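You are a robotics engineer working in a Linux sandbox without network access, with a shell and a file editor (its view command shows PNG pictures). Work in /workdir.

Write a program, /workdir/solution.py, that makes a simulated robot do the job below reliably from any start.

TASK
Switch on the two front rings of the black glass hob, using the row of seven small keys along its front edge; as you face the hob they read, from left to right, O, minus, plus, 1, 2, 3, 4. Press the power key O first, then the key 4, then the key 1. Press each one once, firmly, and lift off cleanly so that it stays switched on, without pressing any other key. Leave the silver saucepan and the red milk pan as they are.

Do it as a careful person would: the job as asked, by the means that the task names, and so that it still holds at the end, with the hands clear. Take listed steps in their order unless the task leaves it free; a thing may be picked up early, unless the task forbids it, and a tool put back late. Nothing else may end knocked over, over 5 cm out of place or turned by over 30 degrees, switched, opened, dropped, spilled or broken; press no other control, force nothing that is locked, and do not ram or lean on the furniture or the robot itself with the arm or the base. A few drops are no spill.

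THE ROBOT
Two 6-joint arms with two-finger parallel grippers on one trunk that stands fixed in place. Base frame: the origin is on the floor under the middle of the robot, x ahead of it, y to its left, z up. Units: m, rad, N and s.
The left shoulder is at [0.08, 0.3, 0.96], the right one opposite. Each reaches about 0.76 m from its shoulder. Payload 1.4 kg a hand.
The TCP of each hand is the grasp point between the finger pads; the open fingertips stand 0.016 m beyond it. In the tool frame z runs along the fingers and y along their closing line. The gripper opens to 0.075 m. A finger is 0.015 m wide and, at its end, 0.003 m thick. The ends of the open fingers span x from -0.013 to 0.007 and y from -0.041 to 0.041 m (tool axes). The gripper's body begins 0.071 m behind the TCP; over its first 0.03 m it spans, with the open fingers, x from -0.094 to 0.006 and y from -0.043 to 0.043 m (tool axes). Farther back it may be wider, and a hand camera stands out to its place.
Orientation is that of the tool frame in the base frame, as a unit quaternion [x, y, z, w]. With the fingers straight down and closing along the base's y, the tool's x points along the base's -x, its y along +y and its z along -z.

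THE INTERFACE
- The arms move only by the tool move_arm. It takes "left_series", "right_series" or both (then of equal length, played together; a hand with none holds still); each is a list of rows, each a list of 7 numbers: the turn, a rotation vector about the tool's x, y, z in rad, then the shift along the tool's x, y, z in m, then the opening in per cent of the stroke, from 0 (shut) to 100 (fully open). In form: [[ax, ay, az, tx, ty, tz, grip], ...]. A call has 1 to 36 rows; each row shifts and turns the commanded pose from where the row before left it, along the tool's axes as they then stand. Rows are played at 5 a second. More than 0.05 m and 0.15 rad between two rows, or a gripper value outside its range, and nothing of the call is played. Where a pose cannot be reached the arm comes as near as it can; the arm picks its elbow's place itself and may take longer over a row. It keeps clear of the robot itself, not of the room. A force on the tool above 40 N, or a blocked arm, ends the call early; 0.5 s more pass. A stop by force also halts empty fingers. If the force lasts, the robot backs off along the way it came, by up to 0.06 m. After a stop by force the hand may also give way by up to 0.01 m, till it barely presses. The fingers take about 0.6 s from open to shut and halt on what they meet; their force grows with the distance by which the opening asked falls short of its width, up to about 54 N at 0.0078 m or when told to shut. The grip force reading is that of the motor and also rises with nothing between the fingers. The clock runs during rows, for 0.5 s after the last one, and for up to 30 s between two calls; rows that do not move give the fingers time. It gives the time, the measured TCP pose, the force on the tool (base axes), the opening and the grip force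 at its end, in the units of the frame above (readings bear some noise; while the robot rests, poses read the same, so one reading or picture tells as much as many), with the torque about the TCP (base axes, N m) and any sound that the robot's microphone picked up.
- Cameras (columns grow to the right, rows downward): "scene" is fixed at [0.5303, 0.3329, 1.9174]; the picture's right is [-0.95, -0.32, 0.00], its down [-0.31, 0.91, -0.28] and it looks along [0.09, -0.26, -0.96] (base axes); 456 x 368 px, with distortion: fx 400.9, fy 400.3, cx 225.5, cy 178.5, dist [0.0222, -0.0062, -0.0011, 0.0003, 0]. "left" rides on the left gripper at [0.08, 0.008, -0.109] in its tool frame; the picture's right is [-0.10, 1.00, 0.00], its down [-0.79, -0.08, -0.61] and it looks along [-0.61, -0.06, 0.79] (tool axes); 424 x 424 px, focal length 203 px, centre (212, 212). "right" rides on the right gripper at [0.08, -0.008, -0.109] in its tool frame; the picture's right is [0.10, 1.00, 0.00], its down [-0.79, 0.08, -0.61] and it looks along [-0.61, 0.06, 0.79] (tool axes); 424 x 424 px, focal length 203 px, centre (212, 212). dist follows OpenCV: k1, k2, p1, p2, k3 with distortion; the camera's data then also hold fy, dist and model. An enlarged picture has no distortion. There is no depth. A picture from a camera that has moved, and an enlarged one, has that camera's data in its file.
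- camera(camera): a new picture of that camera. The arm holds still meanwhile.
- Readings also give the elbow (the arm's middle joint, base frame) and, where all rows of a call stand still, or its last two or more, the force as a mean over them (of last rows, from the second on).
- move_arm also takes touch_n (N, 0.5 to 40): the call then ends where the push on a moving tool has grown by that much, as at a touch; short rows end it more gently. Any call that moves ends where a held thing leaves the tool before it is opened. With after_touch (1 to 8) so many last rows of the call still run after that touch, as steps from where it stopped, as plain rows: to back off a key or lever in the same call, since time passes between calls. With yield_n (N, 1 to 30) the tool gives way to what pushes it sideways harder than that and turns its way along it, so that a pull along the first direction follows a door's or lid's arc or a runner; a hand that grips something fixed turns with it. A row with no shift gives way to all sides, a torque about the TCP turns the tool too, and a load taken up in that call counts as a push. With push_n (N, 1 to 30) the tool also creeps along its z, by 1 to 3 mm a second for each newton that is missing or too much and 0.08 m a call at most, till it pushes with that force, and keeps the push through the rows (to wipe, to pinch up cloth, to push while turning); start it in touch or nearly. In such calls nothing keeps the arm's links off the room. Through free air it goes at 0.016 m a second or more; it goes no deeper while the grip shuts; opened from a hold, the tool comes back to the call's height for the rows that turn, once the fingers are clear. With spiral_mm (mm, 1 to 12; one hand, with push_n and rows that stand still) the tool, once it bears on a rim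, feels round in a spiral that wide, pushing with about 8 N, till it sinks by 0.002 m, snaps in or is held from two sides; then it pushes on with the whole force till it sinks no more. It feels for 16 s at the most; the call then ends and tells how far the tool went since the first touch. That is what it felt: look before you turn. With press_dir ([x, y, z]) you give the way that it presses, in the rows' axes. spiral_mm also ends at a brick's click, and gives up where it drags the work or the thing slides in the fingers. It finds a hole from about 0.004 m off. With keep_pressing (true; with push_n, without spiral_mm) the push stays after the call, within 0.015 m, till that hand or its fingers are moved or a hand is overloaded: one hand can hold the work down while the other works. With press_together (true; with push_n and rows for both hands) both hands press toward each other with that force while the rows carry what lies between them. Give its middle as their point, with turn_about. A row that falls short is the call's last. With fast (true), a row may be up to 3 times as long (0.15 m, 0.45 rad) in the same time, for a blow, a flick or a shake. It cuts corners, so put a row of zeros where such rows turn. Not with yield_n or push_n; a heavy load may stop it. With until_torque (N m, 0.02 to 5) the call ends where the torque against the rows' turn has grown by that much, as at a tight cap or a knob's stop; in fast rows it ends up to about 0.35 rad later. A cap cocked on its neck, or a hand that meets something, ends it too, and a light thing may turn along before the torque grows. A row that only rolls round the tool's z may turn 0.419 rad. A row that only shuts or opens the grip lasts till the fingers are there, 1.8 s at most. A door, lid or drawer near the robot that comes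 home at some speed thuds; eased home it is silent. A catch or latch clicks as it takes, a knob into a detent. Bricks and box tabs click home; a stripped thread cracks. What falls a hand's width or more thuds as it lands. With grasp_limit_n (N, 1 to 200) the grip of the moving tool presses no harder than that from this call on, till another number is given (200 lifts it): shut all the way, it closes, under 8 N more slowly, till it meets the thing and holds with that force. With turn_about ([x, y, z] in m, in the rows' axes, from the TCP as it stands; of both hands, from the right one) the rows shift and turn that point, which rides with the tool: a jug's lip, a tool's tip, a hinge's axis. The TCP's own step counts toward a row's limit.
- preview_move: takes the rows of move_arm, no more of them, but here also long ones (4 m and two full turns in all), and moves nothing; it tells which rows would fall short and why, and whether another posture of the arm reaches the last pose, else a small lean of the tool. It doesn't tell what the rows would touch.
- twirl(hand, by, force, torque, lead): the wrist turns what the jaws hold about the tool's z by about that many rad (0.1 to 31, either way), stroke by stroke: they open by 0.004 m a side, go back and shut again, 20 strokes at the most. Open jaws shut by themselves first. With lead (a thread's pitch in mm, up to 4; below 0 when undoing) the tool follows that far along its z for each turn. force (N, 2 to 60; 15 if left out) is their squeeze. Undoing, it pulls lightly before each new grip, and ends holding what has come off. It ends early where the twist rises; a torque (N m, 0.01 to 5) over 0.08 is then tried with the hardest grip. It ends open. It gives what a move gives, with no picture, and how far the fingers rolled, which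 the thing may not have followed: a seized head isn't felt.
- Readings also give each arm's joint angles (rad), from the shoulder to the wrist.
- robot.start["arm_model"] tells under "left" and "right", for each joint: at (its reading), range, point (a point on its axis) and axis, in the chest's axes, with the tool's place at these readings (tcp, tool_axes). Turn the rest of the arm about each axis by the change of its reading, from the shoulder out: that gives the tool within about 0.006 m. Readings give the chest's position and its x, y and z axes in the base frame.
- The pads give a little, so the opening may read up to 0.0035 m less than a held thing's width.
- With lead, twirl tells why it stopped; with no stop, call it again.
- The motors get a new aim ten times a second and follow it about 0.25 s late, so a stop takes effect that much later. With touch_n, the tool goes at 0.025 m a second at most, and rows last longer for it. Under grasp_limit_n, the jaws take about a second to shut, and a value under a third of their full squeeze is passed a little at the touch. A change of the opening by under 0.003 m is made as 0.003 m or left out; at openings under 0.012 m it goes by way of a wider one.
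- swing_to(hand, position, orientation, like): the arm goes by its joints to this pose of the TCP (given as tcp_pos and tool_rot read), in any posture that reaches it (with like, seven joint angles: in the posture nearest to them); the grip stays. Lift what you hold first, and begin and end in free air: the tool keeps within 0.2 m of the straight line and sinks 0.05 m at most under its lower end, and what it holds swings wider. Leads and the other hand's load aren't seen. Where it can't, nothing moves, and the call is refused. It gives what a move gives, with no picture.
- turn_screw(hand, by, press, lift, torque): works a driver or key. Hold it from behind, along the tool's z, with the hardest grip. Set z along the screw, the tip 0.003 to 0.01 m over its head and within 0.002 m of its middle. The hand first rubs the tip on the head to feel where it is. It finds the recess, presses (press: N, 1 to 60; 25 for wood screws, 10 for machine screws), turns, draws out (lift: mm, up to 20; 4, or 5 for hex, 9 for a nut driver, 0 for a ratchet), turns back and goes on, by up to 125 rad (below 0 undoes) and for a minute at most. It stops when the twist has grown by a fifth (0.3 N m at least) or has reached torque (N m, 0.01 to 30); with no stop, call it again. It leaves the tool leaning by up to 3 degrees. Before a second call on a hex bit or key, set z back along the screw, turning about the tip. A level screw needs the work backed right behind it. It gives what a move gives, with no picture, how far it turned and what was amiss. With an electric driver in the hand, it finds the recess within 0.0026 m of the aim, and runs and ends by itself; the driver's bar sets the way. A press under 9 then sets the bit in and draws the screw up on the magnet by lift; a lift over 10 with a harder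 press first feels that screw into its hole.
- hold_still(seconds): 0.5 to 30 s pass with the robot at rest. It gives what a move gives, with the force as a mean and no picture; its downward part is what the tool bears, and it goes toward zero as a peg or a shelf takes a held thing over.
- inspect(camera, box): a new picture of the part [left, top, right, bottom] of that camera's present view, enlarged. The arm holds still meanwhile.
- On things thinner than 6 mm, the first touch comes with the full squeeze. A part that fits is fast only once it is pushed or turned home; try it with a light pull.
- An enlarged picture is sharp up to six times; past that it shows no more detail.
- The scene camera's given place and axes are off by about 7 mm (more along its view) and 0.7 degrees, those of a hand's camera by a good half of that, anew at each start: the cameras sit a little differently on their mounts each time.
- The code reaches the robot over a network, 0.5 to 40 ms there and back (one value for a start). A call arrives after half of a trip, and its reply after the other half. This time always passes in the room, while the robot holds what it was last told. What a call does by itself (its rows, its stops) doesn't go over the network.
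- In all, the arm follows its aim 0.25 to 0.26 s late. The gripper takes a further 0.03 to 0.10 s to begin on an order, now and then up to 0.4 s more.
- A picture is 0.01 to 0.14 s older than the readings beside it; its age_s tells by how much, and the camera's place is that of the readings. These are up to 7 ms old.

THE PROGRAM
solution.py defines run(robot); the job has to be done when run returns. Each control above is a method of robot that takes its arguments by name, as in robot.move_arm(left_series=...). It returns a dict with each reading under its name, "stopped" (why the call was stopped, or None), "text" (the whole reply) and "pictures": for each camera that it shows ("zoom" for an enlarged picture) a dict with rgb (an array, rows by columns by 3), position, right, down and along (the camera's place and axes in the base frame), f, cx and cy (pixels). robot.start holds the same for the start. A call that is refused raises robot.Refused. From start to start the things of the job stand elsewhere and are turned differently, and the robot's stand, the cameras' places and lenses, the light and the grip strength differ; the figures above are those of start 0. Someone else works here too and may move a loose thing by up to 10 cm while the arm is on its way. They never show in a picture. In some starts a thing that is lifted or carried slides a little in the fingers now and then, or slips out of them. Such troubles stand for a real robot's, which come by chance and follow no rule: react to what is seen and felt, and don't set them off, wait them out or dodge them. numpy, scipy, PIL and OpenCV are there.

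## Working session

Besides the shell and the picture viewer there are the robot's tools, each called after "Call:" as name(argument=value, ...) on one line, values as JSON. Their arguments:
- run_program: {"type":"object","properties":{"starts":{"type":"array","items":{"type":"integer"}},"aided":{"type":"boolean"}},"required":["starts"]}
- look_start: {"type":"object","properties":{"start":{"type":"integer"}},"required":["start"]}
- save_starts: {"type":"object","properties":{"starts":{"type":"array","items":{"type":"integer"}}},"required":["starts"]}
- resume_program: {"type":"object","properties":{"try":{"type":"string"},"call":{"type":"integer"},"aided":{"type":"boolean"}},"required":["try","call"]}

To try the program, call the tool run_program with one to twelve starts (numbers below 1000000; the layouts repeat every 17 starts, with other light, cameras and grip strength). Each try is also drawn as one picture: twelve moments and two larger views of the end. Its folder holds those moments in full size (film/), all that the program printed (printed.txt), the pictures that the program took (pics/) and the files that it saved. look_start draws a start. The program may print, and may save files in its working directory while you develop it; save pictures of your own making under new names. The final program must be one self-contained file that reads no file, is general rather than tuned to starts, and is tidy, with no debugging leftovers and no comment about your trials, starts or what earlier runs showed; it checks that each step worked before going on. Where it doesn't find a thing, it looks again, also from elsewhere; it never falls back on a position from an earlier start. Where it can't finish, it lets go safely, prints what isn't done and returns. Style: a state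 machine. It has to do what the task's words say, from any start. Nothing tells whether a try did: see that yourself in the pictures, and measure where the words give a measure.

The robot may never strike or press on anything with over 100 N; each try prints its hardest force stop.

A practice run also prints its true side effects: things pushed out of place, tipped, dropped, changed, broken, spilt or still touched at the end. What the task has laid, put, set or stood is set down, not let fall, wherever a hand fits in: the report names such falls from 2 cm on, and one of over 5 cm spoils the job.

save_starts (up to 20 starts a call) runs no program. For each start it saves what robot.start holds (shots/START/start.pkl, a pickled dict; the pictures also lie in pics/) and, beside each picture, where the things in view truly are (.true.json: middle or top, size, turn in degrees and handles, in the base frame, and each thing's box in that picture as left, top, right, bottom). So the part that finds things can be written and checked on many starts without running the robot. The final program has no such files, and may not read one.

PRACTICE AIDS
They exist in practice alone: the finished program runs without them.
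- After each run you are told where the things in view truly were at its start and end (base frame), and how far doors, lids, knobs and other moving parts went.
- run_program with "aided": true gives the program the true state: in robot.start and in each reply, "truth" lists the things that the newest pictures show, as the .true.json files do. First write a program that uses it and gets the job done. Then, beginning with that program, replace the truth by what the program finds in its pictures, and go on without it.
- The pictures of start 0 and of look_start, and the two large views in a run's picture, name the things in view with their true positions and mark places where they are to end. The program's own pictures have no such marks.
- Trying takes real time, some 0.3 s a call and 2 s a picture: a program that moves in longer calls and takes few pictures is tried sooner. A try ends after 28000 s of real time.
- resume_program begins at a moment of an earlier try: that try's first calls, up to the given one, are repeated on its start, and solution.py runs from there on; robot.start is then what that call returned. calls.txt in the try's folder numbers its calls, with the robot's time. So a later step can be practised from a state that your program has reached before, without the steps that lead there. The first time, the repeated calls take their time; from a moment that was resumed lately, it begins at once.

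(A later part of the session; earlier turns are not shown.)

View /workdir/dev/final_ends_0.png

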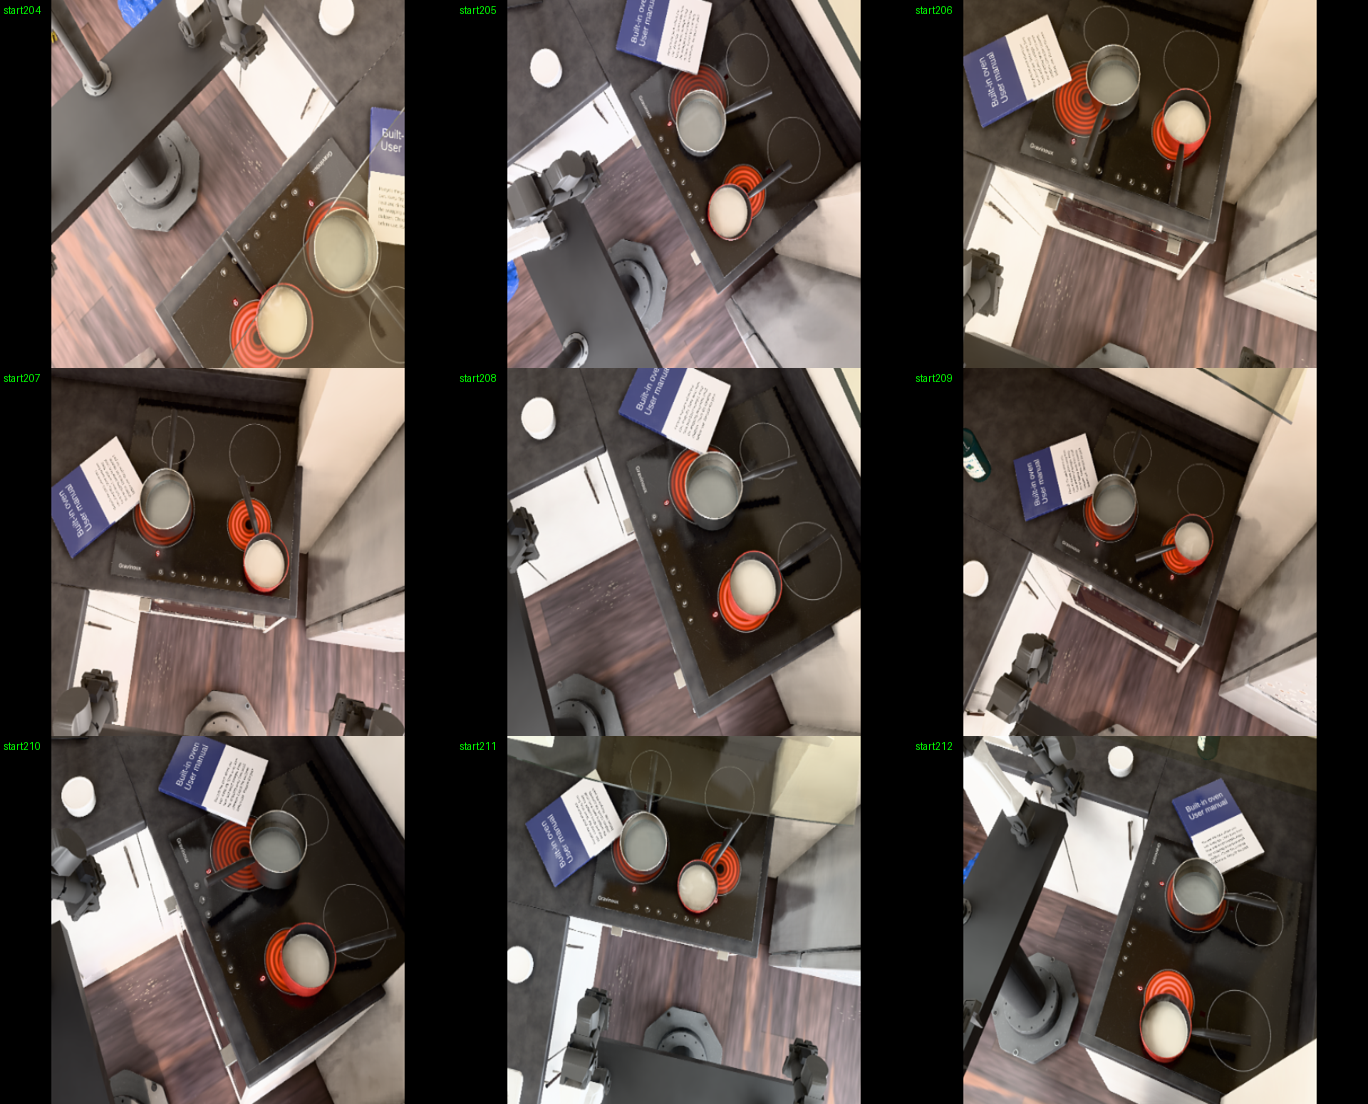

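View /workdir/dev/final_ends_1.png

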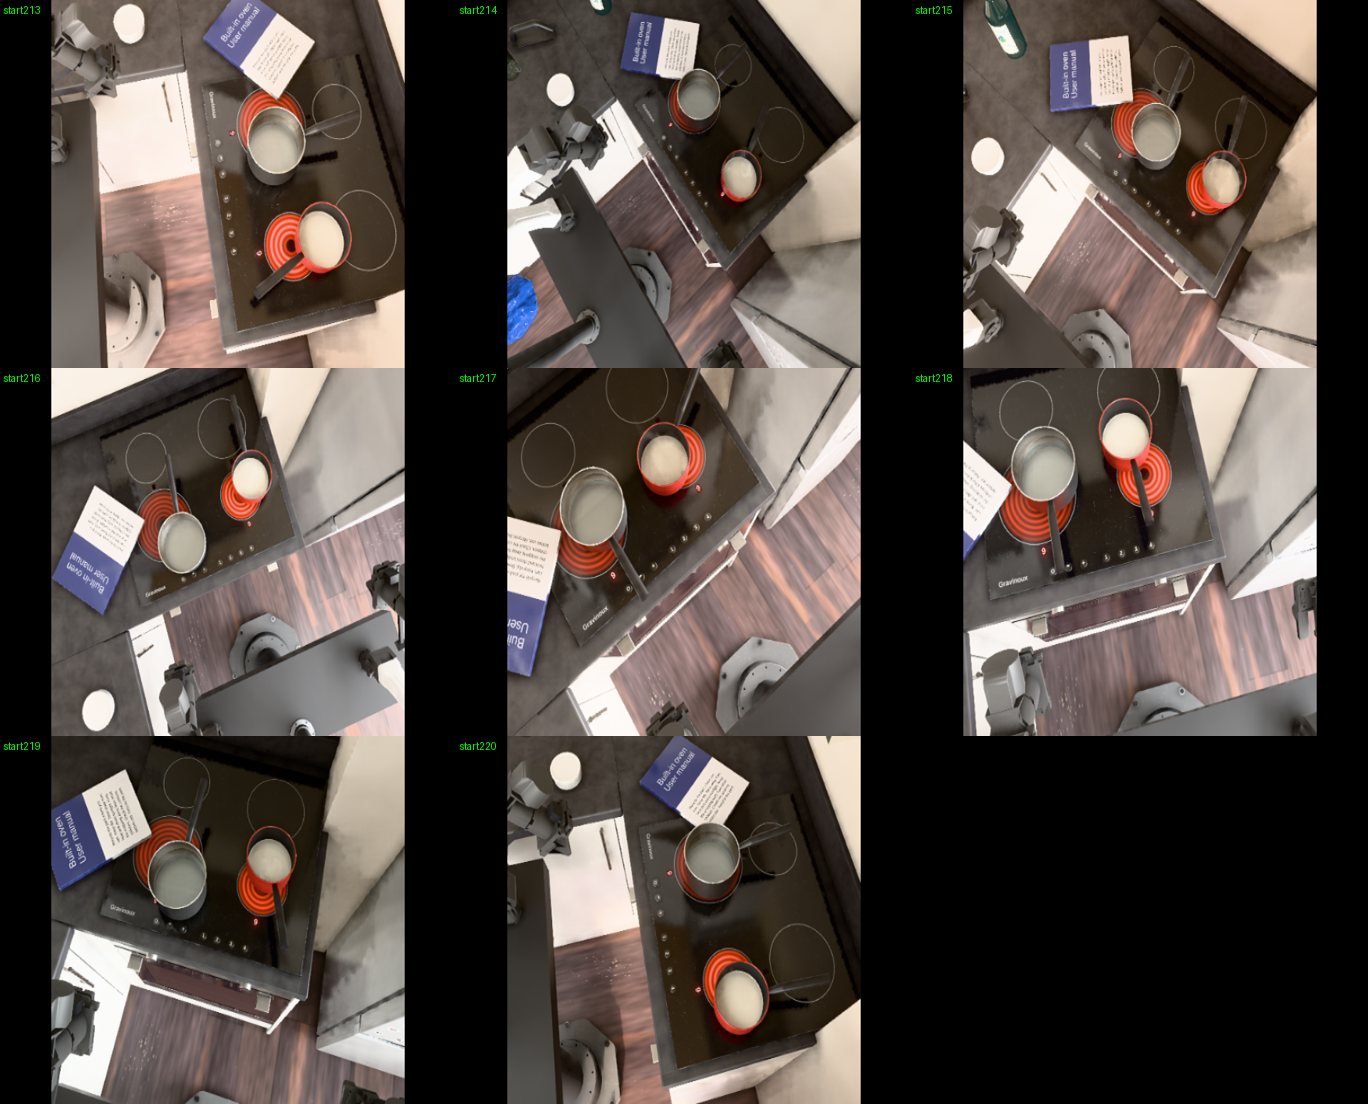

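```bash
cd /workdir && ls runs/024_start214/pics/*.png | tail -3; head -30 runs/024_start214/calls.txt | cut -c1-160 | tail -14; for d in runs/023_start* runs/024_start*; do echo "$(basename $d) lines=$(wc -l < $d/printed.txt) clicks_in_calls=$(grep -c click $d/calls.txt) same=$(cmp -s $d/solution.py solution.py && echo yes)"; done; python3 - <<'EOF'
import glob
from PIL import Image
f=sorted(glob.glob('/workdir/runs/024_start214/pics/*.png'))[-2:]
ims=[Image.open(x).convert('RGB') for x in f]
ims=[i.resize((int(i.width*520/i.height),520)) for i in ims]
o=Image.new('RGB',(sum(i.width for i in ims),520)); x=0
for i in ims: o.paste(i,(x,0)); x+=i.width
o.save('/workdir/dev/end214.png')
EOF
```

```text
runs/024_start214/pics/081_zoom.png
runs/024_start214/pics/082_zoom.png
runs/024_start214/pics/083_zoom.png
17 16.2 s inspect
18 16.5 s inspect
19 18.5 s move_arm
20 18.6 s inspect
21 24.4 s move_arm
22 26.6 s move_arm
23 26.6 s inspect
24 28.4 s move_arm
25 30.8 s move_arm
26 30.8 s inspect
27 31.2 s inspect
28 31.3 s inspect
29 31.9 s preview_move
30 31.9 s inspect
023_start204 lines=6 clicks_in_calls=0 same=yes
023_start205 lines=6 clicks_in_calls=0 same=yes
023_start206 lines=6 clicks_in_calls=0 same=yes
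023_start207 lines=6 clicks_in_calls=0 same=yes
023_start208 lines=6 clicks_in_calls=0 same=yes
023_start209 lines=6 clicks_in_calls=0 same=yes
024_start210 lines=6 clicks_in_calls=0 same=yes
024_start211 lines=6 clicks_in_calls=0 same=yes
024_start212 lines=6 clicks_in_calls=0 same=yes
024_start213 lines=6 clicks_in_calls=0 same=yes
024_start214 lines=6 clicks_in_calls=0 same=yes
024_start215 lines=6 clicks_in_calls=0 same=yes
024_start216 lines=6 clicks_in_calls=0 same=yes
024_start217 lines=6 clicks_in_calls=0 same=yes
024_start218 lines=6 clicks_in_calls=0 same=yes
024_start219 lines=6 clicks_in_calls=0 same=yes
024_start220 lines=6 clicks_in_calls=0 same=yes
```

View /workdir/dev/end214.png

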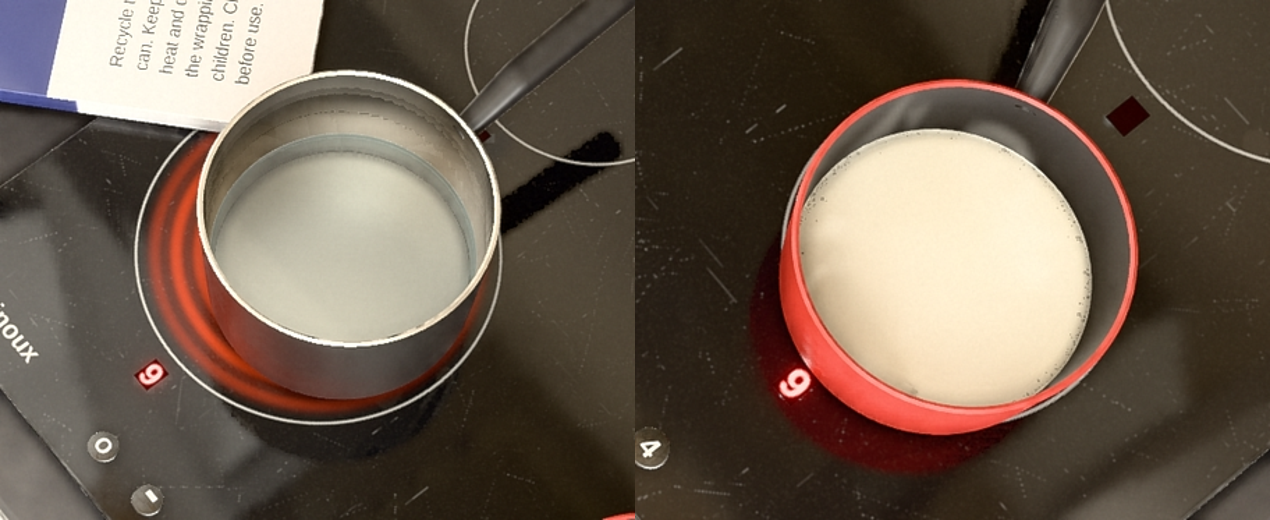

